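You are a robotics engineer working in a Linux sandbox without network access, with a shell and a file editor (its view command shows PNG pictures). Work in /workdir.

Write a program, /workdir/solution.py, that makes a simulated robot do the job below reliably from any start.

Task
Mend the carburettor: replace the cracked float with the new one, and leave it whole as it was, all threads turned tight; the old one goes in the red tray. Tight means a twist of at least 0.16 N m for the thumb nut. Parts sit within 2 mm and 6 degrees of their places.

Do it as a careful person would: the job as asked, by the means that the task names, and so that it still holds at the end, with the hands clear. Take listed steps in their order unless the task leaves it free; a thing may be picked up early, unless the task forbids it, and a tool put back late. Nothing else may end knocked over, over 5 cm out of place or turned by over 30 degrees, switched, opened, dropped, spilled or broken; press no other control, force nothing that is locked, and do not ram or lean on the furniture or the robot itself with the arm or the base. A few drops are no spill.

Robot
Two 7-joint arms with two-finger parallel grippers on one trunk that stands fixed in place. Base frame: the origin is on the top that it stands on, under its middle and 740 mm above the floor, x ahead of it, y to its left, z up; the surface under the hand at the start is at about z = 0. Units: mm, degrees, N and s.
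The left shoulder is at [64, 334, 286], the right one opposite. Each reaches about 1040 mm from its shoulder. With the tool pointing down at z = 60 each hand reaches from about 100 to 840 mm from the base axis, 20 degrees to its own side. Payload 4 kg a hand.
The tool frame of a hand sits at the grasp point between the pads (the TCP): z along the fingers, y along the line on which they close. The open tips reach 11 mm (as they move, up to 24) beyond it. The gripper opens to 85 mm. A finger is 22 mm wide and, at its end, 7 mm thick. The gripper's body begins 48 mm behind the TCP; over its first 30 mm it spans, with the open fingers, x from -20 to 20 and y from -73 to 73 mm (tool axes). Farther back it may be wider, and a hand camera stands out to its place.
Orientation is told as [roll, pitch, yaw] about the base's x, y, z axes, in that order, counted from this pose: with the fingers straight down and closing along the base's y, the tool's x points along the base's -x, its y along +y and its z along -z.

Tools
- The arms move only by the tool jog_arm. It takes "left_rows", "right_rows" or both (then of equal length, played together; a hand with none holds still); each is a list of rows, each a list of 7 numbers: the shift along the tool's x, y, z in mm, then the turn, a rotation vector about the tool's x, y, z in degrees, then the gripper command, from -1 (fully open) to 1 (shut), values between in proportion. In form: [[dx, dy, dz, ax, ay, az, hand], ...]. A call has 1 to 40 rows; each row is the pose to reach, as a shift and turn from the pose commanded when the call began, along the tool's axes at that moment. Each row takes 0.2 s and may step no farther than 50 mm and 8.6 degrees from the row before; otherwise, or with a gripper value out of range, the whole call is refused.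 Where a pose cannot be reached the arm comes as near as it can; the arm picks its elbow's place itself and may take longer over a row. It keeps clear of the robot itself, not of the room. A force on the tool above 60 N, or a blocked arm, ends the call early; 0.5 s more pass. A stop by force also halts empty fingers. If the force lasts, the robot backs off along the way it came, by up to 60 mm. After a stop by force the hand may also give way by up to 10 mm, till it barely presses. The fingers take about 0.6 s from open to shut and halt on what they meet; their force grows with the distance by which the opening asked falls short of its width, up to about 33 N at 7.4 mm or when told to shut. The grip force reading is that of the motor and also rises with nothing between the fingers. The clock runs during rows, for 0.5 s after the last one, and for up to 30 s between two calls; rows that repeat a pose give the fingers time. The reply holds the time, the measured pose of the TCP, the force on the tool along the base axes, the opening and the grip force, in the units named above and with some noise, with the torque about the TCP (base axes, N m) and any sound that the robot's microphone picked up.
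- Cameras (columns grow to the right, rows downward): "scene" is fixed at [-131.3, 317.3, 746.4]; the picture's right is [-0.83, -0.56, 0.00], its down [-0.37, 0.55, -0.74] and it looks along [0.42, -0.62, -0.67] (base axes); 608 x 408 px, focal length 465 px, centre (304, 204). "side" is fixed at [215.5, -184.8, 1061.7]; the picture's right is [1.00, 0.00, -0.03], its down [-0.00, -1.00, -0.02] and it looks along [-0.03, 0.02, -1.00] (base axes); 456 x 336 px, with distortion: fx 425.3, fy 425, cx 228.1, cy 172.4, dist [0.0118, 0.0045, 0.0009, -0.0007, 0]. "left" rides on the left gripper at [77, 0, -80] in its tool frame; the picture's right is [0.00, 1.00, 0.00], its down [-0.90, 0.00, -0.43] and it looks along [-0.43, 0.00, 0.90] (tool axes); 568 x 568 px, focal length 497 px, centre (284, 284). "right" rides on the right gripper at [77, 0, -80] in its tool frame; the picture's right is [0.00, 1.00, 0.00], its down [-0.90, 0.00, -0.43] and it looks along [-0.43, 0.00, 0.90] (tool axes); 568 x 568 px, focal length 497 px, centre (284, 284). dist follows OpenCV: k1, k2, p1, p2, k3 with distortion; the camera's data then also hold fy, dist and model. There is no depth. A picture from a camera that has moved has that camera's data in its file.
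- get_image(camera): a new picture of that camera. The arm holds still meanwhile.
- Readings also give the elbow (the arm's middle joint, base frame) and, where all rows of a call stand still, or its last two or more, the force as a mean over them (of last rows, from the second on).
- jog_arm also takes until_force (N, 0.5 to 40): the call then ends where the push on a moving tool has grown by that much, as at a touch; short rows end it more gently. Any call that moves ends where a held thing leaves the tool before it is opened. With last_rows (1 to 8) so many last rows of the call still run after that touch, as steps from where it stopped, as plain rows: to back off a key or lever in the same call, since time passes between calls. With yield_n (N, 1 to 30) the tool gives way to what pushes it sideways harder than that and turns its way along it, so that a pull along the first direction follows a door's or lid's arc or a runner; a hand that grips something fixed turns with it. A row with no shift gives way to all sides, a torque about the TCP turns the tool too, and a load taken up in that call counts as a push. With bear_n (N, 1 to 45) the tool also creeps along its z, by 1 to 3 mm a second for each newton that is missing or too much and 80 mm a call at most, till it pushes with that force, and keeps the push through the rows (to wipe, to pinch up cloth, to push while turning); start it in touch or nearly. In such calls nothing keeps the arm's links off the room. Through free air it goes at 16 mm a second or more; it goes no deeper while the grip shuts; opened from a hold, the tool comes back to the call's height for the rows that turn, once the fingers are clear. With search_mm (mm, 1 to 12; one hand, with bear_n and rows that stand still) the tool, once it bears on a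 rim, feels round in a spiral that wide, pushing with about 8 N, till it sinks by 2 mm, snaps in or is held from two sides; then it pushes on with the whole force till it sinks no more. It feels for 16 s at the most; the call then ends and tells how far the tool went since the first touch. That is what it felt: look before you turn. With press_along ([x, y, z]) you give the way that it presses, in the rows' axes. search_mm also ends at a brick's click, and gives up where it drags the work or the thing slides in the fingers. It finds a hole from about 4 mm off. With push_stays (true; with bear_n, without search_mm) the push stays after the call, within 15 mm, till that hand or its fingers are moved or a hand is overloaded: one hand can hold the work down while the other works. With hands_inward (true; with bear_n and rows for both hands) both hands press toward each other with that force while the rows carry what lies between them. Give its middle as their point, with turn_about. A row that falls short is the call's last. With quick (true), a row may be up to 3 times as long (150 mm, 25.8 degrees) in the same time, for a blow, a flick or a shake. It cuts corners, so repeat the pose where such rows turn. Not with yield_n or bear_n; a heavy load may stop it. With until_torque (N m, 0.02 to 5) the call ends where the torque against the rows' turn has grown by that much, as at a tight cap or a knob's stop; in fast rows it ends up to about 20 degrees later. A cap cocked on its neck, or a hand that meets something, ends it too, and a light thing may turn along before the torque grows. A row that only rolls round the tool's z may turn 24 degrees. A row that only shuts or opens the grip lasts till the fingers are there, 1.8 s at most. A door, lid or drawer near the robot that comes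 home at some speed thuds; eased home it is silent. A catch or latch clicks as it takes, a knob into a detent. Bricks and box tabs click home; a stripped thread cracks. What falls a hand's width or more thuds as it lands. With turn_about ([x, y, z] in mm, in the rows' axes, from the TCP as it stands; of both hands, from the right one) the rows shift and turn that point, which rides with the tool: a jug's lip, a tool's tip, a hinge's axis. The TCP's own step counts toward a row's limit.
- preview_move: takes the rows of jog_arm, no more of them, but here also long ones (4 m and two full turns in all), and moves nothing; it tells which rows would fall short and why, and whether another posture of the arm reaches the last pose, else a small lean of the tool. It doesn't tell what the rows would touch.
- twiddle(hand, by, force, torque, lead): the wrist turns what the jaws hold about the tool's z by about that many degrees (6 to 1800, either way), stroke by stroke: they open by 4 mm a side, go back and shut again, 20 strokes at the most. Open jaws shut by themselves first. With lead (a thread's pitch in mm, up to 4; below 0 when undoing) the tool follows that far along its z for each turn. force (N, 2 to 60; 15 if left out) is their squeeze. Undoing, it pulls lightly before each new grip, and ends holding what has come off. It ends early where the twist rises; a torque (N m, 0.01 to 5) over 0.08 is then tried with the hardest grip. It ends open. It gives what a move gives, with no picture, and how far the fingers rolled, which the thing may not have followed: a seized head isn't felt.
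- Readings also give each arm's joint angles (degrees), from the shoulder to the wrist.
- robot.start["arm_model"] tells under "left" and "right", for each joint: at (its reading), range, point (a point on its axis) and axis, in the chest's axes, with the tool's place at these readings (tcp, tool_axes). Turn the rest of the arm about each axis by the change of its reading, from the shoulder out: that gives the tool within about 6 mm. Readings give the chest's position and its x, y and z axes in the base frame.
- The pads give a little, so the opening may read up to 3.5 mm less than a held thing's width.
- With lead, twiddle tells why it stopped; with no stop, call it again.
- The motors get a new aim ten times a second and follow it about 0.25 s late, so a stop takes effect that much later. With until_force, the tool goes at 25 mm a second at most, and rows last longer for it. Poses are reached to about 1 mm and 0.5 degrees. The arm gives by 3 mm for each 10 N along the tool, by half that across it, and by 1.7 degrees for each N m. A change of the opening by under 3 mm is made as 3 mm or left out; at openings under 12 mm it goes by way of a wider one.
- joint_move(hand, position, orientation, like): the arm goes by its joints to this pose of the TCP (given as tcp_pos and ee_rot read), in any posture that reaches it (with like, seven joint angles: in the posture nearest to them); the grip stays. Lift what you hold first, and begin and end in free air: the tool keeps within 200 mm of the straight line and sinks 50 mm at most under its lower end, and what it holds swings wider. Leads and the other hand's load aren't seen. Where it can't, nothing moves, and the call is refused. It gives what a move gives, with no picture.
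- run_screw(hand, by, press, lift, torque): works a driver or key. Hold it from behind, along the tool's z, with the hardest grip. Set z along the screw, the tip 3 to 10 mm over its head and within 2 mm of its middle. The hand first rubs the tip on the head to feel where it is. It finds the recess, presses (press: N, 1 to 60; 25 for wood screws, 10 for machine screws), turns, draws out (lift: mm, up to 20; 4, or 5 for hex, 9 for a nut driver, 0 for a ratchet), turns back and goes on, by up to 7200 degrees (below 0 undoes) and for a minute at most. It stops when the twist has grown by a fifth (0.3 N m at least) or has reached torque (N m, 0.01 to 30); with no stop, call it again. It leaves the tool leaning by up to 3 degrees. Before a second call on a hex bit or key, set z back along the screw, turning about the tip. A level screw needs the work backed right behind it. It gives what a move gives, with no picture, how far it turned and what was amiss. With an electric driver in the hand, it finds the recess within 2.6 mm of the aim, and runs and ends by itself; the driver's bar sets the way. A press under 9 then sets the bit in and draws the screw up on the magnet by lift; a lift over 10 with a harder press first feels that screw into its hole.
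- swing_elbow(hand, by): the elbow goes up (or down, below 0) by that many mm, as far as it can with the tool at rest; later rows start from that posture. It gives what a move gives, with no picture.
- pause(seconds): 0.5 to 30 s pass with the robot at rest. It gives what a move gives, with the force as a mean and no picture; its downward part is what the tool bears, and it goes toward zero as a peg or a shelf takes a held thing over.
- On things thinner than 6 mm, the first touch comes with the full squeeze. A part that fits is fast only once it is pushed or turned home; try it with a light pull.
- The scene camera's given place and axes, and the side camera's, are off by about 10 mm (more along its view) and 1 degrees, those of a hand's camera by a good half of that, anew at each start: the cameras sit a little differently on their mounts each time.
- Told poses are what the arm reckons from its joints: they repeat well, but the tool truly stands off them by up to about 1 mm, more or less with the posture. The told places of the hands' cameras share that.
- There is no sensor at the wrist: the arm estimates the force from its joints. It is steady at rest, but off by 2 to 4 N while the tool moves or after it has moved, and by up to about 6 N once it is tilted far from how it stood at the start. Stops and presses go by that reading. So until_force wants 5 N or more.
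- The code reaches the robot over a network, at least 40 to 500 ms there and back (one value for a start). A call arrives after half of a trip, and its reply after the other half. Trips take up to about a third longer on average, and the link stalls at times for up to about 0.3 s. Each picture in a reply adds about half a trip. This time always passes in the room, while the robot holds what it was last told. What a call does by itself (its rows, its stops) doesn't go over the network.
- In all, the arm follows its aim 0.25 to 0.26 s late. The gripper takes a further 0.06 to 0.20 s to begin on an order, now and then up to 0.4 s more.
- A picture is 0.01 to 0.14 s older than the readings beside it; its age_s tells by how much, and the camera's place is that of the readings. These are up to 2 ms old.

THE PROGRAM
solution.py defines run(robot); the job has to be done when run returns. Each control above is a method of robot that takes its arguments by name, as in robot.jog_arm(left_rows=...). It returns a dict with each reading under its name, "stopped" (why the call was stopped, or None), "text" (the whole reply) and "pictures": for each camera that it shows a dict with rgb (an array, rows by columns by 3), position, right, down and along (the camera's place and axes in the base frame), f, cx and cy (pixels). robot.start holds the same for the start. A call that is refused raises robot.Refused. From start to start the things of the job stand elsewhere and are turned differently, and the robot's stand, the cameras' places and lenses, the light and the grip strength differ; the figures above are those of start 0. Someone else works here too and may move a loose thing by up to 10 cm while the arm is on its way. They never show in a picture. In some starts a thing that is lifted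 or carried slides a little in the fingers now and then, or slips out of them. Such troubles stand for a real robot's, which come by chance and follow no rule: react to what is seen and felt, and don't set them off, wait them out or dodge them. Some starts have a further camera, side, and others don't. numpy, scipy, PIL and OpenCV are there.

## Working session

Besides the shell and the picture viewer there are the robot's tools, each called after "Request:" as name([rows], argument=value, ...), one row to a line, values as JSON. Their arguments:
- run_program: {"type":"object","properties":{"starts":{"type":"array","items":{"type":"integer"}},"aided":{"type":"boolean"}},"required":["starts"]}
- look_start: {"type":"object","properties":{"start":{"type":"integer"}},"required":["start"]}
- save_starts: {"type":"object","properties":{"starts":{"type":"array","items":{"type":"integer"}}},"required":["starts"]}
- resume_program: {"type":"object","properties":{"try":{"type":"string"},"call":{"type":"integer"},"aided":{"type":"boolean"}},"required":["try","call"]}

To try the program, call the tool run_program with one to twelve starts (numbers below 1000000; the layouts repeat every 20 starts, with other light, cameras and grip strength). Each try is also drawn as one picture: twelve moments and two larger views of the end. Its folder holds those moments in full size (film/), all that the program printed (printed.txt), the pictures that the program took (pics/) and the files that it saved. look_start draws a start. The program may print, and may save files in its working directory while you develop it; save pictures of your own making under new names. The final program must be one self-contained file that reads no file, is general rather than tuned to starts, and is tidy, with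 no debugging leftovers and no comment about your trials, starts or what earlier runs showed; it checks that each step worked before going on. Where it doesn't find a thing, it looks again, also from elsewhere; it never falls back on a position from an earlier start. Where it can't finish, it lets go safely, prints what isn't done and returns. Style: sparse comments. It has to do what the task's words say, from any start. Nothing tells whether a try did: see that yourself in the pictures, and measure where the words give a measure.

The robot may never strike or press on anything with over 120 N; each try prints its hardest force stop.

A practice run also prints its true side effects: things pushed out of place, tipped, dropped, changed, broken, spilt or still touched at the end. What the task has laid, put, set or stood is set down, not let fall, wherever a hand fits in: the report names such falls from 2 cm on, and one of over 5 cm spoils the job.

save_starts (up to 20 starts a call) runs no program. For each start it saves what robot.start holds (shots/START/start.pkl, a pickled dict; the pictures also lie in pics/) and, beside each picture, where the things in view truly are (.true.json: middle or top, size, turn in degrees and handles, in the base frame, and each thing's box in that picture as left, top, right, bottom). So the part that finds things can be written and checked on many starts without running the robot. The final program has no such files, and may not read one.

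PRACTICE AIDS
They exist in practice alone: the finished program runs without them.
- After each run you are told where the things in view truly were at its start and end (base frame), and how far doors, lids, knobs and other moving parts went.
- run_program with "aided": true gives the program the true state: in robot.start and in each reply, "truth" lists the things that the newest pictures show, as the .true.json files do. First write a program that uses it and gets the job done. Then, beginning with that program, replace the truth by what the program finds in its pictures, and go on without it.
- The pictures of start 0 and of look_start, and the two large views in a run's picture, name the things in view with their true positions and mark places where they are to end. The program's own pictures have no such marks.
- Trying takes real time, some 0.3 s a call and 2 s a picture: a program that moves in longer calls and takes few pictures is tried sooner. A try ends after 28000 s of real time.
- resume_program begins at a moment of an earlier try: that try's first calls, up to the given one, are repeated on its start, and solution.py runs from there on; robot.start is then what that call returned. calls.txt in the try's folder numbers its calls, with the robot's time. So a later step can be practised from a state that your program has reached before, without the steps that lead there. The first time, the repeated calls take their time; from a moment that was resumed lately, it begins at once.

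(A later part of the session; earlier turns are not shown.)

Request:
run_program(starts=[140,141,142,143,144,146,149,151], aided=true)

```text
start 140: the program ran to its end; ended at 1554 s after 714 calls; force stops 0; side effects: none; picture: runs/038_start140/film.png
truly, at the start (base frame, mm): new float middle [249.0, 70.0, 9.0], turned 170.0 degrees; float chamber cover middle [320.0, -150.0, 104.0], turned -90.0 degrees; thumb nut middle [320.0, -112.0, 127.0], turned -90.0 degrees; thumb nut middle [320.0, -188.0, 127.0], turned -90.0 degrees; red tray top [216.0, -403.0, 4.0], turned -123.0 degrees; leaflet middle [526.0, -123.0, 133.0], turned -92.0 degrees; red tray middle [216.0, -403.0, 14.0], turned -123.0 degrees
truly, at the end (base frame, mm): new float middle [249.0, 70.0, 9.0], turned 170.0 degrees; float chamber cover middle [321.0, -150.0, 104.0], turned 90.0 degrees; thumb nut middle [320.0, -29.0, 7.0], turned -35.0 degrees; thumb nut middle [380.0, -29.0, 7.0], turned -29.0 degrees; red tray top [216.0, -403.0, 4.0], turned -123.0 degrees; leaflet middle [526.0, -123.0, 133.0], turned -92.0 degrees; red tray middle [216.0, -403.0, 14.0], turned -123.0 degrees
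cover@201+41 cover@263+45 cover@308+228 cover@536+39 cover@575+62 cover@655+58
The float is replaced and both nuts are tight.
calls 714 t 1554.3 cpu 232

start 141: the program ran to its end; ended at 1080 s after 406 calls; force stops 0; side effects: none; picture: runs/038_start141/film.png
truly, at the start (base frame, mm): new float middle [221.0, 7.0, 9.0], turned -51.0 degrees; float chamber cover middle [320.0, -150.0, 104.0], turned -90.0 degrees; thumb nut middle [320.0, -112.0, 127.0], turned -90.0 degrees; thumb nut middle [320.0, -188.0, 127.0], turned -90.0 degrees; red tray top [402.0, -443.0, 4.0], turned -82.0 degrees; red tray middle [402.0, -443.0, 14.0], turned -82.0 degrees; leaflet middle [650.0, -196.0, 133.0], turned -74.0 degrees
truly, at the end (base frame, mm): new float middle [221.0, 7.0, 9.0], turned -51.0 degrees; baffle ring middle [320.0, -150.0, 110.0], turned 155.0 degrees; float chamber cover middle [416.0, 12.0, 20.0], turned -94.0 degrees; thumb nut middle [441.0, -150.0, 7.0], turned -57.0 degrees; thumb nut middle [321.0, -30.0, 7.0], turned -24.0 degrees; cracked float middle [320.0, -150.0, 93.0], turned -90.0 degrees; red tray top [402.0, -443.0, 4.0], turned -82.0 degrees; leaflet middle [655.0, -191.0, 133.0], turned -73.0 degrees; red tray middle [402.0, -443.0, 14.0], turned -82.0 degrees
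n f
    try: r = g(s, *a, **kw)
             ~^^^^^^^^^^^^^
  File "solution.py", line 924, in travel
    if across and arm.move(across[0], *across, across[-1], goal):
                  ~~~~~~~~^^^^^^^^^^^^^^^^^^^^^^^^^^^^^^^^^^^^^^
  File "solution.py", line 718, in move
    if not self.play(rows, **options):
           ~~~~~~~~~^^^^^^^^^^^^^^^^^
  File "solution.py", line 703, in play
    self.call("jog_arm", **{self.side + "_rows": rows}, **options)
    ~~~~~~~~~^^^^^^^^^^^^^^^^^^^^^^^^^^^^^^^^^^^^^^^^^^^^^^^^^^^^^
  File "solution.py", line 698, in call
    raise Slipped("the part has left the fingers")
<run_path>.Slipped: the part has left the fingers

During handling of the above exception, another exception occurred:

Traceback (most recent call last):
  File "solution.py", line 1580, in f
    try: r = g(s, *a, **kw)
             ~^^^^^^^^^^^^^
  File "solution.py", line 1449, in leave_seated
    part.stand(part.seat.p, part.seat_yaw)
    ~~~~~~~~~~^^^^^^^^^^^^^^^^^^^^^^^^^^^^
  File "solution.py", line 834, in stand
    self.top, self.axes = top, spin(UP * yaw)
                                    ~~~^~~~~
TypeError: unsupported operand type(s) for *: 'float' and 'NoneType'

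Stopped: unsupported operand type(s) for *: 'float' and 'NoneType'. Not done: cover; cover; cover; cover; cover; cover; cover; sum
calls 406 t 1079.7 cpu 287

start 142: the program ran to its end; ended at 1181 s after 485 calls; force stops 0; side effects: ca bowl is still touched; picture: runs/038_start142/film.png
truly, at the start (base frame, mm): new float middle [321.0, 87.0, 9.0], turned -22.0 degrees; float chamber cover middle [320.0, -100.0, 104.0], turned -90.0 degrees; thumb nut middle [320.0, -62.0, 127.0], turned -90.0 degrees; thumb nut middle [320.0, -138.0, 127.0], turned -90.0 degrees; red tray top [298.0, -289.0, 4.0], turned -124.0 degrees; red tray middle [298.0, -289.0, 14.0], turned -124.0 degrees; leaflet middle [590.0, -203.0, 133.0], turned -84.0 degrees
truly, at the end (base frame, mm): new float middle [321.0, 87.0, 9.0], turned -22.0 degrees; baffle ring middle [320.0, -100.0, 110.0], turned -45.0 degrees; float chamber cover middle [111.0, -255.0, 28.0], turned -123.0 degrees; thumb nut middle [410.0, -14.0, 7.0], turned -50.0 degrees; thumb nut middle [259.0, 15.0, 7.0], turned -22.0 degrees; cracked float middle [320.0, -101.0, 93.0], turned -88.0 degrees; red tray top [298.0, -289.0, 4.0], turned -124.0 degrees; red tray middle [298.0, -289.0, 14.0], turned -124.0 degrees; leaflet middle [590.0, -203.0, 133.0], turned -84.0 degrees
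282 590.9 ! jog_arm stopped in row 5 (right hand): the held thing left the tool; the commanded pose is now the measured one
n f
    try: r = g(s, *a, **kw)
             ~^^^^^^^^^^^^^
  File "solution.py", line 924, in travel
    if across and arm.move(across[0], *across, across[-1], goal):
                  ~~~~~~~~^^^^^^^^^^^^^^^^^^^^^^^^^^^^^^^^^^^^^^
  File "solution.py", line 718, in move
    if not self.play(rows, **options):
           ~~~~~~~~~^^^^^^^^^^^^^^^^^
  File "solution.py", line 703, in play
    self.call("jog_arm", **{self.side + "_rows": rows}, **options)
    ~~~~~~~~~^^^^^^^^^^^^^^^^^^^^^^^^^^^^^^^^^^^^^^^^^^^^^^^^^^^^^
  File "solution.py", line 698, in call
    raise Slipped("the part has left the fingers")
<run_path>.Slipped: the part has left the fingers

During handling of the above exception, another exception occurred:

Traceback (most recent call last):
  File "solution.py", line 1580, in f
    try: r = g(s, *a, **kw)
             ~^^^^^^^^^^^^^
  File "solution.py", line 1449, in leave_seated
    part.stand(part.seat.p, part.seat_yaw)
    ~~~~~~~~~~^^^^^^^^^^^^^^^^^^^^^^^^^^^^
  File "solution.py", line 834, in stand
    self.top, self.axes = top, spin(UP * yaw)
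                                    ~~~^~~~~
TypeError: unsupported operand type(s) for *: 'float' and 'NoneType'

Stopped: unsupported operand type(s) for *: 'float' and 'NoneType'. Not done: cover; cover; cover; cover; cover; sum
calls 485 t 1181.2 cpu 265

start 143: the program ran to its end; ended at 1779 s after 809 calls; force stops 0; side effects: ca bowl was dropped, not set down; picture: runs/038_start143/film.png
truly, at the start (base frame, mm): new float middle [126.0, 51.0, 9.0], turned 130.0 degrees; float chamber cover middle [270.0, -100.0, 104.0], turned -90.0 degrees; thumb nut middle [270.0, -62.0, 127.0], turned -90.0 degrees; thumb nut middle [270.0, -138.0, 127.0], turned -90.0 degrees; red tray top [214.0, -349.0, 4.0], turned -113.0 degrees; leaflet middle [511.0, -204.0, 133.0], turned -90.0 degrees; red tray middle [214.0, -349.0, 14.0], turned -113.0 degrees
truly, at the end (base frame, mm): new float middle [126.0, 51.0, 9.0], turned 130.0 degrees; baffle ring middle [270.0, -100.0, 110.0], turned -91.0 degrees; float chamber cover middle [453.0, -101.0, 28.0], turned -76.0 degrees; thumb nut middle [230.0, 14.0, 7.0], turned -31.0 degrees; thumb nut middle [365.0, -15.0, 7.0], turned -42.0 degrees; cracked float middle [270.0, -100.0, 93.0], turned -90.0 degrees; red tray top [214.0, -349.0, 4.0], turned -113.0 degrees; leaflet middle [587.0, -187.0, 133.0], turned -81.0 degrees; red tray middle [214.0, -349.0, 14.0], turned -113.0 degrees
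n f
    try: r = g(s, *a, **kw)
             ~^^^^^^^^^^^^^
  File "solution.py", line 924, in travel
    if across and arm.move(across[0], *across, across[-1], goal):
                  ~~~~~~~~^^^^^^^^^^^^^^^^^^^^^^^^^^^^^^^^^^^^^^
  File "solution.py", line 718, in move
    if not self.play(rows, **options):
           ~~~~~~~~~^^^^^^^^^^^^^^^^^
  File "solution.py", line 703, in play
    self.call("jog_arm", **{self.side + "_rows": rows}, **options)
    ~~~~~~~~~^^^^^^^^^^^^^^^^^^^^^^^^^^^^^^^^^^^^^^^^^^^^^^^^^^^^^
  File "solution.py", line 698, in call
    raise Slipped("the part has left the fingers")
<run_path>.Slipped: the part has left the fingers

During handling of the above exception, another exception occurred:

Traceback (most recent call last):
  File "solution.py", line 1580, in f
    try: r = g(s, *a, **kw)
             ~^^^^^^^^^^^^^
  File "solution.py", line 1449, in leave_seated
    part.stand(part.seat.p, part.seat_yaw)
    ~~~~~~~~~~^^^^^^^^^^^^^^^^^^^^^^^^^^^^
  File "solution.py", line 834, in stand
    self.top, self.axes = top, spin(UP * yaw)
                                    ~~~^~~~~
TypeError: unsupported operand type(s) for *: 'float' and 'NoneType'

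Stopped: unsupported operand type(s) for *: 'float' and 'NoneType'. Not done: cover; cover; cover; sum
calls 809 t 1778.8 cpu 261

start 144: the program ran to its end; ended at 1838 s after 585 calls; force stops 0; side effects: ca bowl on the floor; picture: runs/038_start144/film.png
truly, at the start (base frame, mm): new float middle [469.0, -89.0, 9.0], turned 24.0 degrees; float chamber cover middle [550.0, 20.0, 104.0], turned 0.0 degrees; thumb nut middle [512.0, 20.0, 127.0], turned 0.0 degrees; thumb nut middle [588.0, 20.0, 127.0], turned 0.0 degrees; red tray top [725.0, -98.0, 4.0], turned 6.0 degrees; leaflet middle [495.0, 299.0, 133.0], turned -9.0 degrees
truly, at the end (base frame, mm): new float middle [469.0, -89.0, 9.0], turned 24.0 degrees; baffle ring middle [550.0, 20.0, 110.0], turned 0.0 degrees; float chamber cover middle [427.0, -1030.0, -712.0], turned -58.0 degrees; thumb nut middle [470.0, 134.0, 7.0], turned 57.0 degrees; thumb nut middle [408.0, 66.0, 7.0], turned 57.0 degrees; cracked float middle [550.0, 20.0, 93.0], turned 0.0 degrees; red tray top [725.0, -98.0, 4.0], turned 6.0 degrees; leaflet middle [495.0, 299.0, 133.0], turned -9.0 degrees; red tray middle [725.0, -98.0, 14.0], turned 6.0 degrees
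583 1832.7 FAILED cover the cover is not to be found
cover@215+52 cover@267+96 cover@384-200
The float is replaced and both nuts are tight.
calls 585 t 1838.3 cpu 603

start 146: the program ran to its end; ended at 1109 s after 461 calls; force stops 0; side effects: ca bowl was dropped, not set down; picture: runs/038_start146/film.png
truly, at the start (base frame, mm): new float middle [172.0, 201.0, 9.0], turned 154.0 degrees; float chamber cover middle [262.0, -21.0, 104.0], turned -45.0 degrees; thumb nut middle [235.0, 6.0, 127.0], turned -45.0 degrees; thumb nut middle [288.0, -48.0, 127.0], turned -45.0 degrees; red tray top [311.0, -193.0, 4.0], turned -72.0 degrees; leaflet middle [505.0, 194.0, 133.0], turned -26.0 degrees; red tray middle [311.0, -193.0, 14.0], turned -72.0 degrees
truly, at the end (base frame, mm): new float middle [172.0, 201.0, 9.0], turned 154.0 degrees; baffle ring middle [261.0, -22.0, 110.0], turned 171.0 degrees; float chamber cover middle [304.0, 134.0, 28.0], turned 38.0 degrees; thumb nut middle [382.0, -11.0, 7.0], turned -15.0 degrees; thumb nut middle [215.0, 90.0, 7.0], turned 15.0 degrees; cracked float middle [262.0, -22.0, 93.0], turned -43.0 degrees; red tray top [311.0, -193.0, 4.0], turned -72.0 degrees; red tray middle [311.0, -193.0, 14.0], turned -72.0 degrees; leaflet middle [514.0, 205.0, 133.0], turned -29.0 degrees
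194 459.2 ! jog_arm heard: thud | stopped in row 19 (right hand): the held thing left the tool; the commanded pose is now the measured one
201 473.2 < find second nut -> None top [216.4 85. 14. ] tilt 0 line None true [217.0, 85.0, 7.0] yaw 15.0 tilt 0
n f
    try: r = g(s, *a, **kw)
             ~^^^^^^^^^^^^^
  File "solution.py", line 924, in travel
    if across and arm.move(across[0], *across, across[-1], goal):
                  ~~~~~~~~^^^^^^^^^^^^^^^^^^^^^^^^^^^^^^^^^^^^^^
  File "solution.py", line 718, in move
    if not self.play(rows, **options):
           ~~~~~~~~~^^^^^^^^^^^^^^^^^
  File "solution.py", line 703, in play
    self.call("jog_arm", **{self.side + "_rows": rows}, **options)
    ~~~~~~~~~^^^^^^^^^^^^^^^^^^^^^^^^^^^^^^^^^^^^^^^^^^^^^^^^^^^^^
  File "solution.py", line 698, in call
    raise Slipped("the part has left the fingers")
<run_path>.Slipped: the part has left the fingers

During handling of the above exception, another exception occurred:

Traceback (most recent call last):
  File "solution.py", line 1580, in f
    try: r = g(s, *a, **kw)
             ~^^^^^^^^^^^^^
  File "solution.py", line 1449, in leave_seated
    part.stand(part.seat.p, part.seat_yaw)
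    ~~~~~~~~~~^^^^^^^^^^^^^^^^^^^^^^^^^^^^
  File "solution.py", line 834, in stand
    self.top, self.axes = top, spin(UP * yaw)
                                    ~~~^~~~~
TypeError: unsupported operand type(s) for *: 'float' and 'NoneType'

Stopped: unsupported operand type(s) for *: 'float' and 'NoneType'. Not done: cover; cover; cover; cover; cover; sum
calls 461 t 1108.8 cpu 107

start 149: the program ran to its end; ended at 1746 s after 752 calls; force stops 0; side effects: ca bowl was dropped, not set down; picture: runs/038_start149/film.png
truly, at the start (base frame, mm): new float middle [466.0, -89.0, 9.0], turned 101.0 degrees; float chamber cover middle [450.0, 20.0, 104.0], turned 0.0 degrees; thumb nut middle [412.0, 20.0, 127.0], turned 0.0 degrees; thumb nut middle [488.0, 20.0, 127.0], turned 0.0 degrees; red tray top [753.0, 56.0, 4.0], turned -37.0 degrees; leaflet middle [386.0, 252.0, 133.0], turned 15.0 degrees
truly, at the end (base frame, mm): new float middle [466.0, -89.0, 9.0], turned 101.0 degrees; float chamber cover middle [450.0, 20.0, 104.0], turned 0.0 degrees; thumb nut middle [544.0, 104.0, 7.0], turned 43.0 degrees; thumb nut middle [575.0, 14.0, 7.0], turned 38.0 degrees; red tray top [753.0, 56.0, 4.0], turned -37.0 degrees; leaflet middle [386.0, 252.0, 133.0], turned 15.0 degrees; red tray middle [753.0, 56.0, 14.0], turned -37.0 degrees
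cover@208+44 cover@252+122 cover@392+48 cover@440+43 cover@483+147 cover@630+43 cover@673+78
The float is replaced and both nuts are tight.
calls 752 t 1746.1 cpu 212

start 151: the program ran to its end; ended at 1667 s after 711 calls; force stops 0; side effects: none; picture: runs/038_start151/film.png
truly, at the start (base frame, mm): new float middle [715.0, 145.0, 9.0], turned 83.0 degrees; float chamber cover middle [550.0, -20.0, 104.0], turned 180.0 degrees; thumb nut middle [588.0, -20.0, 127.0], turned 180.0 degrees; thumb nut middle [512.0, -20.0, 127.0], turned 180.0 degrees; red tray top [300.0, -113.0, 4.0], turned 161.0 degrees; leaflet middle [647.0, -285.0, 133.0], turned -175.0 degrees; red tray middle [300.0, -113.0, 14.0], turned 161.0 degrees
truly, at the end (base frame, mm): new float middle [719.0, 145.0, 9.0], turned 83.0 degrees; float chamber cover middle [550.0, -21.0, 104.0], turned -180.0 degrees; thumb nut middle [664.0, 13.0, 7.0], turned -127.0 degrees; thumb nut middle [530.0, 105.0, 7.0], turned -121.0 degrees; red tray top [300.0, -113.0, 4.0], turned 161.0 degrees; leaflet middle [647.0, -285.0, 133.0], turned -175.0 degrees; red tray middle [300.0, -113.0, 14.0], turned 161.0 degrees
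cover@263+45 cover@308+108 cover@416+44 cover@460+160 cover@620+42 cover@662+48
The float is replaced and both nuts are tight.
calls 711 t 1667.0 cpu 288
```

```bash
cd /workdir; ls; ls dev runs | head -80; wc -l dev/p*.py; cat build.sh
```

```text
build.sh
dev
dump.py
m.py
pics
runs
shots
solution.py
start0
dev:
base.py
base2.py
cam.py
ctx.pkl
data.py
dbg.py
drill.py
drill2.py
e1.py
e2.py
e3.py
e4.py
e5.py
e6.py
e7.py
e8.py
e9.py
ed.py
hide.py
inject.py
layouts.py
lib.py
old
p0_head.py
p1_vision.py
p2_room.py
p3_motion.py
p4_job.py
prep.py
resume.py
sim.py
spy.py
t_cal.py
t_cand.py
t_coarse.py
t_col.py
t_col2.py
t_dim.py
t_first.py
t_hand.py
t_leaf.py
t_leaf2.py
t_rec.py
t_rec2.py
t_rims.py
x_ctx.pkl
x_drop.py
x_kin.py

runs:
002_start0
003_start0
004_start0
005_start0
006_start0
007_start0
008_start0
009_start0
010_start0
011_start0
012_start14
012_start3
012_start4
012_start6
013_start21
013_start22
013_start25
013_start27
013_start28
013_start29
013_start30
013_start31
013_start33
013_start35
013_start38
013_start39
014_start0
014_start14
014_start4
   71 dev/p0_head.py
  392 dev/p1_vision.py
  129 dev/p2_room.py
  185 dev/p3_motion.py
  739 dev/p4_job.py
   16 dev/prep.py
 1532 total
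#!/bin/bash
cd /workdir/dev && cat p0_head.py p1_vision.py p2_room.py p3_motion.py p4_job.py "$@" > ../solution.py && cd .. && python -c "import solution" && wc -l solution.py
```

```bash
cd /workdir; cat dev/p4_job.py
```

```text
# ---------------------------------------------------------------- the job

STROKE, TIGHT = 210.0, 0.19
PADS, TIPS = 18 * UP, 24 * UP
NUDGES = np.vstack([np.zeros((2, 3)), hoop([1.1], 0, 4), hoop([2.2], 0, 7)])


def find_leaflet(views, carb):
    """The leaflet stands near the carburettor and faces it."""
    places, found = carb + lattice(440, 22), []
    for yaw in np.arange(0, 360, 9):
        facing = ((carb - places) @ toward(yaw) > 70) & (abs((carb - places) @ toward(yaw + 90)) < 330)
        found += match(views, LEAFLET_PATTERN, places[facing], (yaw,))
    return sharpen(views, LEAFLET_PATTERN, max(found, key=lambda m: m.score), 30, 9)


def studs(place, yaw):
    return [at(place, NUT.seat) + sign * STUD * toward(yaw) for sign in (1, -1)]


def adjust(sightings, mount, carb):
    """The camera mount and the carburettor's place that explain sightings of the nuts best, and how many fit."""
    def misfit(x):
        nuts, errors = studs(x[6:8], x[8]), []
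        for view, k, pixel in sightings:
            view.remount(x[:6])
            errors.append((view.project(nuts[k]) - pixel) * np.linalg.norm(nuts[k] - view.eye) / view.f)
        return np.concatenate([np.ravel(errors) / 0.2, x[:6] / [5, 5, 12, 0.6, 0.6, 0.6]])

    best = least_squares(misfit, [*mount, *carb.place[:2], carb.yaw], loss="soft_l1")
    agreeing = np.sum(np.linalg.norm(best.fun[:-6].reshape(-1, 2), axis=1) < 5)
    return best.x[:6], Match(at(best.x[6:], 0), best.x[8], agreeing)


class Hold(NamedTuple):
    """A part's top and axes in the tool frame, and the hand's pitch at the grip."""
    offset: np.ndarray
    turn: np.ndarray
    pitch: float

    @property
    def level(self):
        """The pitch at which the part would be upright."""
        return float(np.degrees(np.arctan2(self.turn[0, 2], -self.turn[2, 2])))


class Part:
    def __init__(self, name, kind):
        self.name, self.kind = name, kind
        self.top, self.axes = None, np.eye(3)  # as last seen; no top while it is held or lost
        self.seat, self.seat_yaw = None, None  # its top when fitted with the hand's heading there, and its own
        self.hold = None

    def stand(self, top, yaw=0.0):
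        self.top, self.axes = top, spin(UP * yaw)

    @property
    def upright(self):
        return self.axes[2, 2] > 0.99

    @property
    def foot(self):
        return at(self.kind.middle(self.top, self.axes), self.top[2] - self.kind.below(self.axes))

    @property
    def line(self):
        """The heading that a grip must have, give or take half a turn; None if any will do."""
        if self.kind is COVER and abs(self.axes[2, 2]) > 0.82:
            return bearing(self.axes[:, 0])
        return bearing(self.axes[:, 2]) if abs(self.axes[2, 2]) < 0.99 else None

    @property
    def on_seat(self):
        if self.top is None or self.seat is None:
            return False
        return self.upright and apart(self.top, self.seat.p) < 4 and self.top[2] > self.kind.seat - 4

    @property
    def posts(self):
        if self.top is None:
            return []
        kind, height = self.kind, self.top[2] + np.max(self.kind.shell @ self.axes[2]) + 4
        if kind is COVER and self.upright:
            return [(*(self.top + self.axes[:, 0] * x)[:2], radius, height) for radius, _, _, x in kind.barrels]
        return [(*self.foot[:2], kind.extent, height)]

    def held_at(self, pose):
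        return Hold((self.top - pose.p) @ pose.axes * [1, 0, 1], pose.axes.T @ self.axes, pose.pitch)

    def righting(self, hold):
        """The pitch at which to set it down: turned toward upright if that gets it over, else as it was taken."""
        kind, tilt = self.kind, hold.level - hold.pitch
        pitch = float(np.clip(hold.pitch + np.clip(tilt, -kind.flip - 20, kind.flip + 20), *kind.pitches))
        return pitch if abs(pitch - hold.pitch) >= min(abs(tilt) - 15, kind.flip) else hold.pitch


class Job:
    def __init__(self, robot):
        self.robot = robot
        self.arms = [Arm(robot, side) for side in ("left", "right")]
        self.arm, self.held, self.carb, self.refused = None, None, None, []
        self.mount, self.table, self.scene_shift = np.zeros(6), None, np.zeros(3)
        self.nuts = [Part("first nut", NUT), Part("second nut", NUT)]
        self.cover, self.ring = Part("cover", COVER), Part("baffle ring", RING)
        self.old, self.new = Part("cracked float", OLD_FLOAT), Part("new float", NEW_FLOAT)
        self.room = Room([arm.shoulder for arm in self.arms], [*self.nuts, self.cover, self.ring, self.old, self.new])

    def steps(self):
        yield "find the carburettor", self.survey
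        for part in (*self.nuts, self.cover, self.ring):
            yield f"take off the {part.name}", partial(self.bring, part, self.lay_aside)
        yield "put the cracked float in the tray", partial(self.bring, self.old, self.lay_in_tray)
        for part in (self.new, self.ring, self.cover, *self.nuts):
            yield f"fit the {part.name}", partial(self.bring, part, self.fit)
        for nut in self.nuts:
            yield f"tighten the {nut.name}", partial(self.tighten, nut)

    # ------------------------------------------------------------ getting about

    def route(self, goal):
        """The lowest way across to the goal that keeps the hand and its load clear; None if there is none."""
        arm, hand = self.arm, hand_balls(max(self.arm.width, self.arm.opening))
        if self.held:
            load = self.held.hold.offset + self.held.kind.shell[::3] @ self.held.hold.turn.T
            hand = np.vstack([hand, balls(load, 4)])

        def clearance(pose):
            return self.room.clearances(arm.body(pose, hand)).min()

        lowest = max(arm.pose.p[2], goal.p[2])
        for level in (lowest, *np.arange(lowest + 10, 400, 10)):
            ends = arm.pose.level(level), goal.level(level)
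            needed = min(12, *(clearance(pose.level(max(level, 290))) - 3 for pose in ends))
            for across in arm.ways(*ends):
                if all(clearance(pose) >= needed for pose in across) and all(
                        clearance(pose) >= needed for pose in in_steps(across, 16)):
                    return [pose if arm.reaches(pose) else arm.leaning(pose.p, arm.twist(pose)) for pose in across]
        return None

    def travel(self, goal):
        """Go to the goal; False, with a note to avoid it, if the arm does not get there."""
        arm = self.arm
        for _ in range(2):
            across = self.route(goal)
            if across and arm.move(across[0], *across, across[-1], goal):
                if np.linalg.norm(arm.p - goal.p) > 3:
                    arm.settle()
                return True
            if across and arm.state["stopped"]:
                raise Trouble("the arm met something on its way")
            if "other arm" in arm.state["text"]:
                self.park(50)
            arm.straighten(np.clip(self.carb - arm.p, -110, 110))
        self.refused.append(goal)
        return False

    def roomiest(self, spot, target, hand, worth=None, part=None, line=None, needed=3):
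        """The best pose that puts a point of the tool frame on the target; None where the hand has no room."""
        arm, out, (low, high) = self.arm, self.arm.outward(target), (part.kind if part else NUT).pitches
        twists = range(-150, 151, 15) if line is None else wrap(line - out + np.array([0, 180]))
        best, best_rate = None, -np.inf
        for twist, pitch in itertools.product(twists, sorted({low, high, *range(-40, high, 5)}, key=abs)):
            pose = aimed(spot, target, out + twist, pitch)
            awkward = 0.02 * abs(twist) + 0.3 * abs(pitch) + 0.3 * max(-pitch, 0) + 18 * bool(pitch)
            rate = (worth(pose) if worth else 0) - awkward
            if rate + 25 > best_rate and abs(twist) < 165 and arm.reaches_down(pose):
                gaps = self.room.leeways(arm.body(pose, hand), part)
                rate += min(gaps.min(), 25) + 10 * np.minimum(gaps - 4, 0).sum()
                rate -= 1000 * sum(map(pose.resembles, self.refused))
                if gaps.min() > needed and rate > best_rate:
                    best, best_rate = pose, rate
        return best

    # ------------------------------------------------------------ looking

    def look(self):
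        self.arm.rest()
        return View(self.robot.get_image(camera=self.arm.side)["pictures"][self.arm.side], self.mount, self.table)

    def look_at(self, point, distance, worth=None):
        """A view of the point from this distance or, for want of room, a greater one; None if there is none."""
        arm = self.arm
        for more in (0, 0, 60, 120):
            pose = self.roomiest(arm.camera + arm.gaze * (distance + more), point, hand_balls(arm.width), worth)
            if pose and self.travel(pose):
                return self.look()
        return None

    def overlook(self, place):
        """A wide view from over everything on the table, which also extends the map; None if there is none."""
        station = self.room.station(place, self.arm.shoulder)
        view = self.look_at(station, 430, lambda pose: 0 if pose.p[2] > LEAFLET[2] + 30 else -np.inf)
        if view:
            view.blank(self.arm.body(self.arm.pose, finger_balls(self.arm.width)))
            self.room.map([view])
        return view

    def scene(self, picture=None):
        view = View(picture or self.robot.get_image(camera="scene")["pictures"]["scene"])
        view.eye = view.eye + self.scene_shift
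        for arm in self.arms:
            view.blank(arm.links())
        return view

    def park(self, swing):
        """Hold the idle hand up near its shoulder, swung outward by this angle."""
        idle, = (arm for arm in self.arms if arm is not self.arm)
        rest = at(idle.shoulder + toward(np.sign(idle.shoulder[1]) * swing) * 270, 430)
        heading = idle.outward(rest) + np.clip(idle.twist(idle.pose), -140, 140)
        idle.move(idle.pose.level(max(idle.p[2], 350)), Pose(rest, heading))
        self.room.idle_arm = np.vstack([idle.links(), idle.body(idle.pose, hand_balls(85))])

    def engage(self, cost):
        """Pick the working arm and park the other; False if that changes nothing."""
        arm = min(self.arms, key=cost)
        if arm is self.arm:
            return False
        self.arm = arm
        self.park(5)
        arm.straighten()
        return True

    def circle(self, place, z):
        """Views from over a place with the wrist turned three ways."""
        twists = np.array([1, 0, -1]) * np.copysign(100, self.arm.twist(self.arm.pose))
        views = [self.look() for twist in twists if self.travel(self.arm.leaning(at(place, z), twist))]
        if not views:
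            raise Trouble("the hand does not get over the carburettor")
        return views

    def lookouts(self):
        """Views in which to seek the carburettor: the first scene, then with each hand over the table in turn."""
        yield View(self.robot.start["pictures"]["scene"])
        for arm in self.arms:
            self.carb = np.array([420, 0.4 * arm.shoulder[1], 0])
            self.engage(lambda other: other is not arm)
            yield from [*self.circle(self.carb, 350), self.scene()]

    def find_carburettor(self):
        """Its rough place, and the views from above that bear it out."""
        places = TABLE[(TABLE[:, 0] > 0) & (cdist(TABLE, self.room.bases[1:]).min(1) < 700)]
        for view in self.lookouts():
            for guess in match([view], CARB_PATTERN, places, HALF_TURN, 3):
                guess = sharpen([view], CARB_PATTERN, guess, 9, 15)
                if guess.score < 1.5:
                    continue
                self.carb = guess.place
                self.engage(lambda arm: apart(arm.shoulder, self.carb))
                views = self.circle(self.carb, 310)
                carb = seek(views, CARB_PATTERN, self.carb + lattice(110, 7))
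                if carb.score > 1.6:
                    return carb, views
        raise Trouble("the carburettor is not to be seen")

    def survey(self):
        picture = self.robot.start["pictures"]["scene"]
        first = self.scene(picture)
        carb, views = self.find_carburettor()
        in_scene = seek([View(picture)], CARB_PATTERN, carb.place + lattice(110, 7))
        if in_scene.score > 1.5:
            self.scene_shift = carb.place - in_scene.place
            first.eye = first.eye + self.scene_shift
        self.room.leaflet = foot, facing, _ = find_leaflet([*views, first, self.scene()], carb.place)
        if self.engage(lambda arm: apart(arm.shoulder, carb.place) - 0.3 * (arm.shoulder - foot) @ toward(facing)):
            views = self.circle(carb.place, 310)
        self.table = np.median([view.table for view in views], 0)
        carb = self.calibrate(carb, views)
        self.room.map([*views, first, self.scene()])
        ends = (self.overlook(foot + toward(facing + side) * LEAFLET[0] / 2) for side in (90, -90))
        views += [view for view in ends if view]
        for reach, swing in ((70, 12), (15, 3)):
            self.room.leaflet = sharpen(views, LEAFLET_EDGES, self.room.leaflet, reach, swing)
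        self.chart(carb, [*views[:3], first, self.scene()])

    def calibrate(self, guess, high_views):
        """Work out both the camera's mount and the carburettor's place from views of its nuts."""
        for z in (205, 235, 195):
            views, carb, mount = high_views + self.circle(guess.place, z), guess, np.zeros(6)
            for reach in (14, 2):
                sightings = []
                for view in views:
                    view.remount(mount)
                    expected = carb if reach < 10 else sharpen([view], CARB_PATTERN, guess, 18, 6)
                    for k, nut in enumerate(studs(expected.place, expected.yaw)):
                        fit = view.locate(NUT, nut, np.eye(3), lattice(reach, 0.6), FREE)
                        if fit.support > 0.5:
                            sightings.append((view, k, view.project(fit.top)))
                mount, carb = adjust(sightings, mount, carb)
            if carb.score >= 8:
                self.mount = mount
                return carb
        raise Trouble("the carburettor's nuts are not to be made out")

    def chart(self, carb, views):
        """Note the seats of the parts, the free table, the tray and the new float."""
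        arm, room, self.carb = self.arm, self.room, carb.place
        heading = arm.outward(self.carb) + wrap(carb.yaw - arm.outward(self.carb), 180)
        for nut, top in zip(self.nuts, studs(self.carb, carb.yaw)):
            nut.top, nut.seat = top, Pose(top, arm.outward(top) + STROKE / 2)
            room.fixtures.append((*top[:2], 5, 131))
        for part in (self.cover, self.ring, self.old):
            part.stand(at(self.carb, part.kind.seat), heading)
            part.seat = Pose(part.top, heading)
        room.fixtures += [(*self.carb[:2], radius, height) for radius, height in ((72, 8), (55, 86), (8, 114))]
< truncated lines 307-424 >
...aise Trouble(f"the {part.name} could not be brought to its place")

    def restore_ring(self):
        """Fit the ring again if the falling cover has knocked it off."""
        if self.cover.foot[2] > 40:
            self.bring(self.cover, self.lay_aside)
        self.find(self.ring)
        if not self.ring.on_seat:
            self.bring(self.ring, self.fit)

    def grip_pose(self, part):
        """How to take a part, so that it can be turned back if it has fallen over; None if there is no room."""
        def worth(pose):
            return 2 * abs(part.righting(part.held_at(pose)) - pose.pitch)

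        if part.on_seat:
            return Pose(part.top + UP * part.kind.grip, part.seat.heading)
        hand = np.vstack([hand_balls(part.kind.opening), finger_balls(2 * part.kind.radius)])
        return self.roomiest(PADS, self.pads_place(part), hand, worth, part, part.line, -10)

    def pads_place(self, part):
        return part.foot + UP * (part.kind.height + part.kind.grip) - PADS

    def realigned(self, grip, part):
        turn = 0.0 if part.line is None else wrap(part.line - grip.heading, 180)
        return aimed(PADS, self.pads_place(part), grip.heading + turn, grip.pitch)

    def headroom(self, pose, part):
        """The lift over a pose at a part from which on the hand has to feel its way down."""
        hand = hand_balls(self.arm.opening)
        for lift in UP * np.arange(HOVER, 150, 15)[:, None]:
            if part.on_seat or self.room.clearances(self.arm.body(pose.shifted(lift), hand), part).min() > 0:
                return lift
        return UP * HOVER

    def dislodge(self, part, from_above):
        """Get a part out of a tight corner with the shut fingertips: press on it and draw, or push it from beside."""
        arm, room, kind, foot = self.arm, self.room, part.kind, part.foot

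        def room_along(stroke):
            return room.leeways(balls(np.linspace(foot, foot + stroke, 9), 0), part)

        ways, here, behind = hoop([1], 0, 24), room_along(0).min(), kind.extent + 14
        free = [way for way in ways if not from_above and room_along(-way * behind).min() > min(10, here - 3)
                and room_along(way * 35).min() > min(kind.radius, here) - 3]
        way = max(free or ways, key=lambda way: room_along(way * 35).sum())
        if free:
            start, depth, stroke = foot - way * behind, -7, way * (40 + kind.extent - kind.radius)
        else:
            depth = 2 * (kind.middle(part.top, part.axes) - foot)[2]
            start, stroke = foot + UP * depth, way * 35
        arm.open_to(0.0)
        pose = self.roomiest(TIPS, start, hand_balls(0), part=part, needed=min(-5, room.gap(start[None], part)[0] - 20))
        if pose:
            hover = self.headroom(pose, part) + UP * kind.radius
            if self.travel(pose.shifted(hover)):
                arm.feel(pose.p[2] - depth, 6)
                if arm.p[2] < pose.p[2] + 12:
                    arm.move(arm.pose.shifted(stroke), step=4, until_force=15)
                arm.move(arm.pose.level(pose.p[2] + hover[2]))
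                part.top = None
            self.refused.append(pose)
        arm.open_to(kind.opening)
        self.find(part)

    def descend(self, grip, part):
        """Bring the open fingers down round a part, looking again on the way; False if they do not get there."""
        arm, hover = self.arm, self.headroom(grip, part)
        if not self.travel(grip.shifted(hover)) or part.upright and not self.measure(part, 5 if part.on_seat else 14):
            return False
        grip = self.realigned(grip, part)
        arm.move(grip.shifted(hover))
        if not arm.feel(grip.p[2], 10):
            arm.move(grip.shifted(hover))
            return False
        if part.upright and abs(grip.pitch) < 1 and self.measure(part, 4):
            arm.move(self.realigned(grip, part))
        arm.settle()
        return True

    def reach(self, part):
        arm, misses, from_above = self.arm, 0, itertools.cycle((True, False))
        if arm.opening != part.kind.opening:
            if apart(arm.p, self.carb) < 70:
                arm.move(arm.pose.level(max(arm.pose.p[2], 170)))
            arm.open_to(part.kind.opening)
        if part.top is None or not part.upright:
            self.find(part)
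        for _ in range(10):
            grip, before = self.grip_pose(part), part.foot
            if grip is None or misses >= 2 and not part.on_seat:
                self.dislodge(part, next(from_above))
                misses = 0
            elif self.descend(grip, part):
                return
            else:
                self.find(part)
                if apart(before, part.foot) < 8:
                    self.refused.append(grip)
                    misses += 1
        raise Trouble(f"the fingers do not get round the {part.name}")

    def take(self, part):
        arm, kind = self.arm, part.kind
        self.reach(part)
        if part.seat_yaw is None and part.on_seat:
            part.seat, part.seat_yaw = Pose(part.top, arm.pose.heading), bearing(part.axes[:, 0])
            if part is self.old:
                self.new.seat, self.new.seat_yaw = self.ring.seat.level(kind.seat), 0.0
        if kind is NUT and part.on_seat:
            self.unscrew(part)
        else:
            part.hold = part.held_at(arm.pose._replace(p=arm.p))
            if not arm.shut(kind):
                return False
        if part.on_seat and not arm.feel(kind.seat + kind.grip + kind.lead + 6, 18):
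            arm.feel(part.top[2] + kind.grip, 8)
            arm.open_to(kind.opening)
            return False
        self.held, part.top = part, None
        return True

    def unscrew(self, nut):
        """Undo the nut stroke by stroke, till a light pull lifts it."""
        arm = self.arm
        nut.hold = Hold(UP * NUT.grip, FLIP, 0.0)
        for _ in range(26):
            arm.roll(STROKE, arm.pose.p[2] - nut.top[2] - NUT.grip)
            if not arm.shut(NUT):
                break
            arm.roll(-STROKE, -STROKE / 360)
            if nut.top[2] > NUT.seat + 4 and arm.feel(arm.pose.p[2] + 7, 7):
                return
            arm.open_to(NUT.opening)
            if not self.gauge(nut):
                nut.top = nut.top + UP * STROKE / 360
        raise Trouble(f"the {nut.name} does not come off")

    # ------------------------------------------------------------ putting down

    def resting(self, part, pose, floor):
        """The pose lowered till the held part, or else the fingertips, would touch the floor."""
        drop = part.kind.below(pose.axes @ part.hold.turn) - pose.axes[2] @ part.hold.offset
        return pose.level(floor + max(drop, TIPS[2]))

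    def set_down(self, part, pose, floor):
        """Lower the held part till it stands, and let go; False if it meets something higher up."""
        arm, kind, rest = self.arm, part.kind, self.resting(part, pose, floor)
        arm.feel(rest.p[2] - 6, 6)
        down = arm.p[2] < rest.p[2] + 13
        if down:
            arm.open_to(kind.opening)
            self.held, part.top, part.axes = None, arm.p + arm.axes @ part.hold.offset, arm.axes @ part.hold.turn
            if abs(pose.pitch - part.hold.level) < 30:
                part.stand(at(part.top, floor + kind.height), bearing(part.axes[:, 0]))
        arm.move(rest.shifted(UP * HOVER))
        return down

    def free_spots(self, part, pitches):
        """Places and headings, nearest to the carburettor first, at which the hand has room for all these pitches."""
        arm, room, kind, hand = self.arm, self.room, part.kind, hand_balls(part.kind.opening)
        places = room.bare[room.gap(room.bare) > kind.extent + 35]
        places = places[np.argsort(np.linalg.norm(places - self.carb, axis=1))]
        for place, twist in itertools.product(places, (0, 45, -45, 90, -90, 135, -135) if any(pitches) else (0,)):
            heading, target = arm.outward(place) + twist, at(place, kind.height + kind.grip) - PADS
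            poses = (aimed(PADS, target, heading, pitch) for pitch in (0.0, *pitches))
            if arm.reaches(Pose(at(place, 190), heading)) and all(
                    arm.reaches_down(pose) and room.leeways(arm.body(pose, hand)).min() > 18 for pose in poses):
                yield aimed(PADS, target, heading, pitches[0])

    def lay_aside(self, part):
        """Set the held part on a free stretch of table, turning it back if it had fallen over."""
        hold, pitch, refused = part.hold, part.righting(part.hold), []
        plans = [[pitch], [hold.pitch]]
        if abs(pitch - hold.level) >= 30 and abs(pitch - hold.pitch) < 120:
            plans = [[pitch, regrip] for regrip in sorted(part.kind.pitches, reverse=bool(pitch > hold.level))] + plans
        for spot in itertools.chain(*(self.free_spots(part, pitches) for pitches in plans)):
            if all(apart(spot.p, other.p) > 70 for other in refused):
                pose = self.resting(part, spot, 0.0)
                if self.travel(pose.shifted(UP * HOVER)) and self.set_down(part, pose, 0.0):
                    if part.upright and (abs(spot.pitch - hold.pitch) > 5 or not self.measure(part, 14)):
                        self.find(part)
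                    return True
                refused.append(spot)
        raise Trouble(f"there is no free place for the {part.name}")

    def lay_in_tray(self, part):
        kind = part.kind
        if not self.room.tray:
            self.find_tray()
        for _ in range(5):
            place = self.room.tray.place
            pose = self.roomiest(PADS, at(place, TRAY_FLOOR + kind.height + kind.grip) - PADS, hand_balls(kind.opening))
            if pose is None:
                raise Trouble("there is no room at the tray")
            if abs(part.hold.level) > 2:
                self.lay_aside(part)
                return False
            if not self.travel(pose.shifted(UP * (HOVER + 10))):
                continue
            if not self.see_tray(self.look(), place):
                self.find_tray()
            elif apart(place, self.room.tray.place) < 7 and self.set_down(part, pose, TRAY_FLOOR):
                return self.in_tray(part)
        raise Trouble("the float could not be lowered into the tray")

    def in_tray(self, part):
        self.travel(self.arm.pose.level(130))
        if not self.see_tray(self.look(), self.room.tray.place):
            self.find_tray()
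        if not (part.upright and self.measure(part, 16)):
            self.find(part)
        inside = abs((part.top - self.room.tray.place) @ spin(UP * self.room.tray.yaw))[:2]
        return part.upright and bool(np.all(inside < np.array(TRAY[:2]) / 2 - 12))

    # ------------------------------------------------------------ fitting

    def fit(self, part):
        """Lower the held part onto its post or stud; False if it has to be taken again."""
        arm, kind = self.arm, part.kind
        above = kind.seat + kind.grip + kind.lead + 20
        if abs(part.hold.level) < 2 and abs(part.hold.pitch) < 2 and self.travel(part.seat.level(above)):
            for nudge in NUDGES:
                seen = self.in_hand(part)
                if seen is None:
                    break
                turn = wrap(part.seat_yaw - bearing(seen.axes[:, 0]), 180) if kind is COVER else 0.0
                home = Pose(part.seat.p - spin(UP * turn) @ (seen.top - arm.p) + nudge, arm.pose.heading + turn)
                clear = home.p[2] + kind.lead + 3
                arm.move(home.level(max(arm.pose.p[2], clear)))
                if not arm.feel(clear, 8):
                    break
                arm.settle()
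                arm.feel(home.p[2] - 2, 10)
                if kind is NUT and arm.p[2] < home.p[2] + kind.lead - 1.3 and self.start_thread():
                    return self.run_down(part, arm.p[2] - home.p[2])
                if kind is not NUT and arm.p[2] < home.p[2] + 3:
                    return self.leave_seated(part)
                arm.feel(clear, 18)
                arm.move(Pose(at(home.p, clear), part.seat.heading))
            arm.feel(above, 18)
        self.lay_aside(part)
        self.find(part)
        return False

    def leave_seated(self, part):
        self.arm.open_to(part.kind.opening)
        self.held = None
        part.stand(part.seat.p, part.seat_yaw)
        self.arm.move(self.arm.pose.shifted(UP * 25))
        return self.measure(part, 4) and apart(part.top, part.seat.p) < 2

    def start_thread(self):
        """Turn the nut onto its stud, and try it with a light pull."""
        arm = self.arm
        arm.move(arm.pose.shifted(-0.7 * UP))
        arm.roll(STROKE, STROKE / 360)
        return not arm.feel(arm.pose.p[2] + 6, 7)

    def run_down(self, nut, height):
        """Screw the nut on from this height over its seat, till it has stopped sinking."""
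        arm, seated = self.arm, 0
        self.held = None
        nut.stand(nut.seat.p + UP * height)
        for _ in range(24):
            arm.open_to(NUT.opening)
            arm.roll(-STROKE)
            if not self.gauge(nut):
                nut.top = at(nut.top, max(nut.top[2] - STROKE / 360, NUT.seat))
            seated += nut.top[2] < NUT.seat + 0.6
            if seated == 3:
                return True
            arm.move(nut.seat.level(nut.top[2] + NUT.grip))
            if not arm.shut(NUT):
                break
            arm.roll(STROKE, min(STROKE / 360, nut.top[2] - NUT.seat))
        raise Trouble(f"the {nut.name} does not go down its stud")

    def tighten(self, nut):
        arm = self.arm
        for _ in range(4):
            self.reach(nut)
            arm.call("twiddle", hand=arm.side, by=120, force=20, lead=1.0, torque=TIGHT)
            tight = "rose to the torque" in arm.state["text"]
            arm.sync()
            arm.move(nut.seat.level(NUT.seat + NUT.grip))
            if tight and self.gauge(nut) and nut.top[2] < NUT.seat + 1.2:
                return
        raise Trouble(f"the {nut.name} does not come tight")

    def withdraw(self):
        """Set down what is still held, and lift the open hand clear."""
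        arm = self.arm
        if self.held:
            with suppress(Trouble, Slipped, self.robot.Refused):
                self.lay_aside(self.held)
        if arm.load:
            with suppress(Slipped):
                arm.feel(arm.load.height + arm.load.grip - 3, 6)
            arm.open_to(min(arm.width + 14, 85))
        arm.move(arm.pose.shifted(UP * HOVER), arm.leaning(at(arm.p, max(arm.p[2] + HOVER, 300)), arm.twist(arm.pose)))


def run(robot):
    job = Job(robot)
    steps = list(job.steps())
    try:
        while steps:
            _, step = steps[0]
            step()
            steps.pop(0)
        print("The float is replaced and both nuts are tight.")
    except Exception as trouble:
        print(f"Stopped: {trouble}. Not done: " + "; ".join(name for name, _ in steps))
    if job.arm:
        job.withdraw()
```

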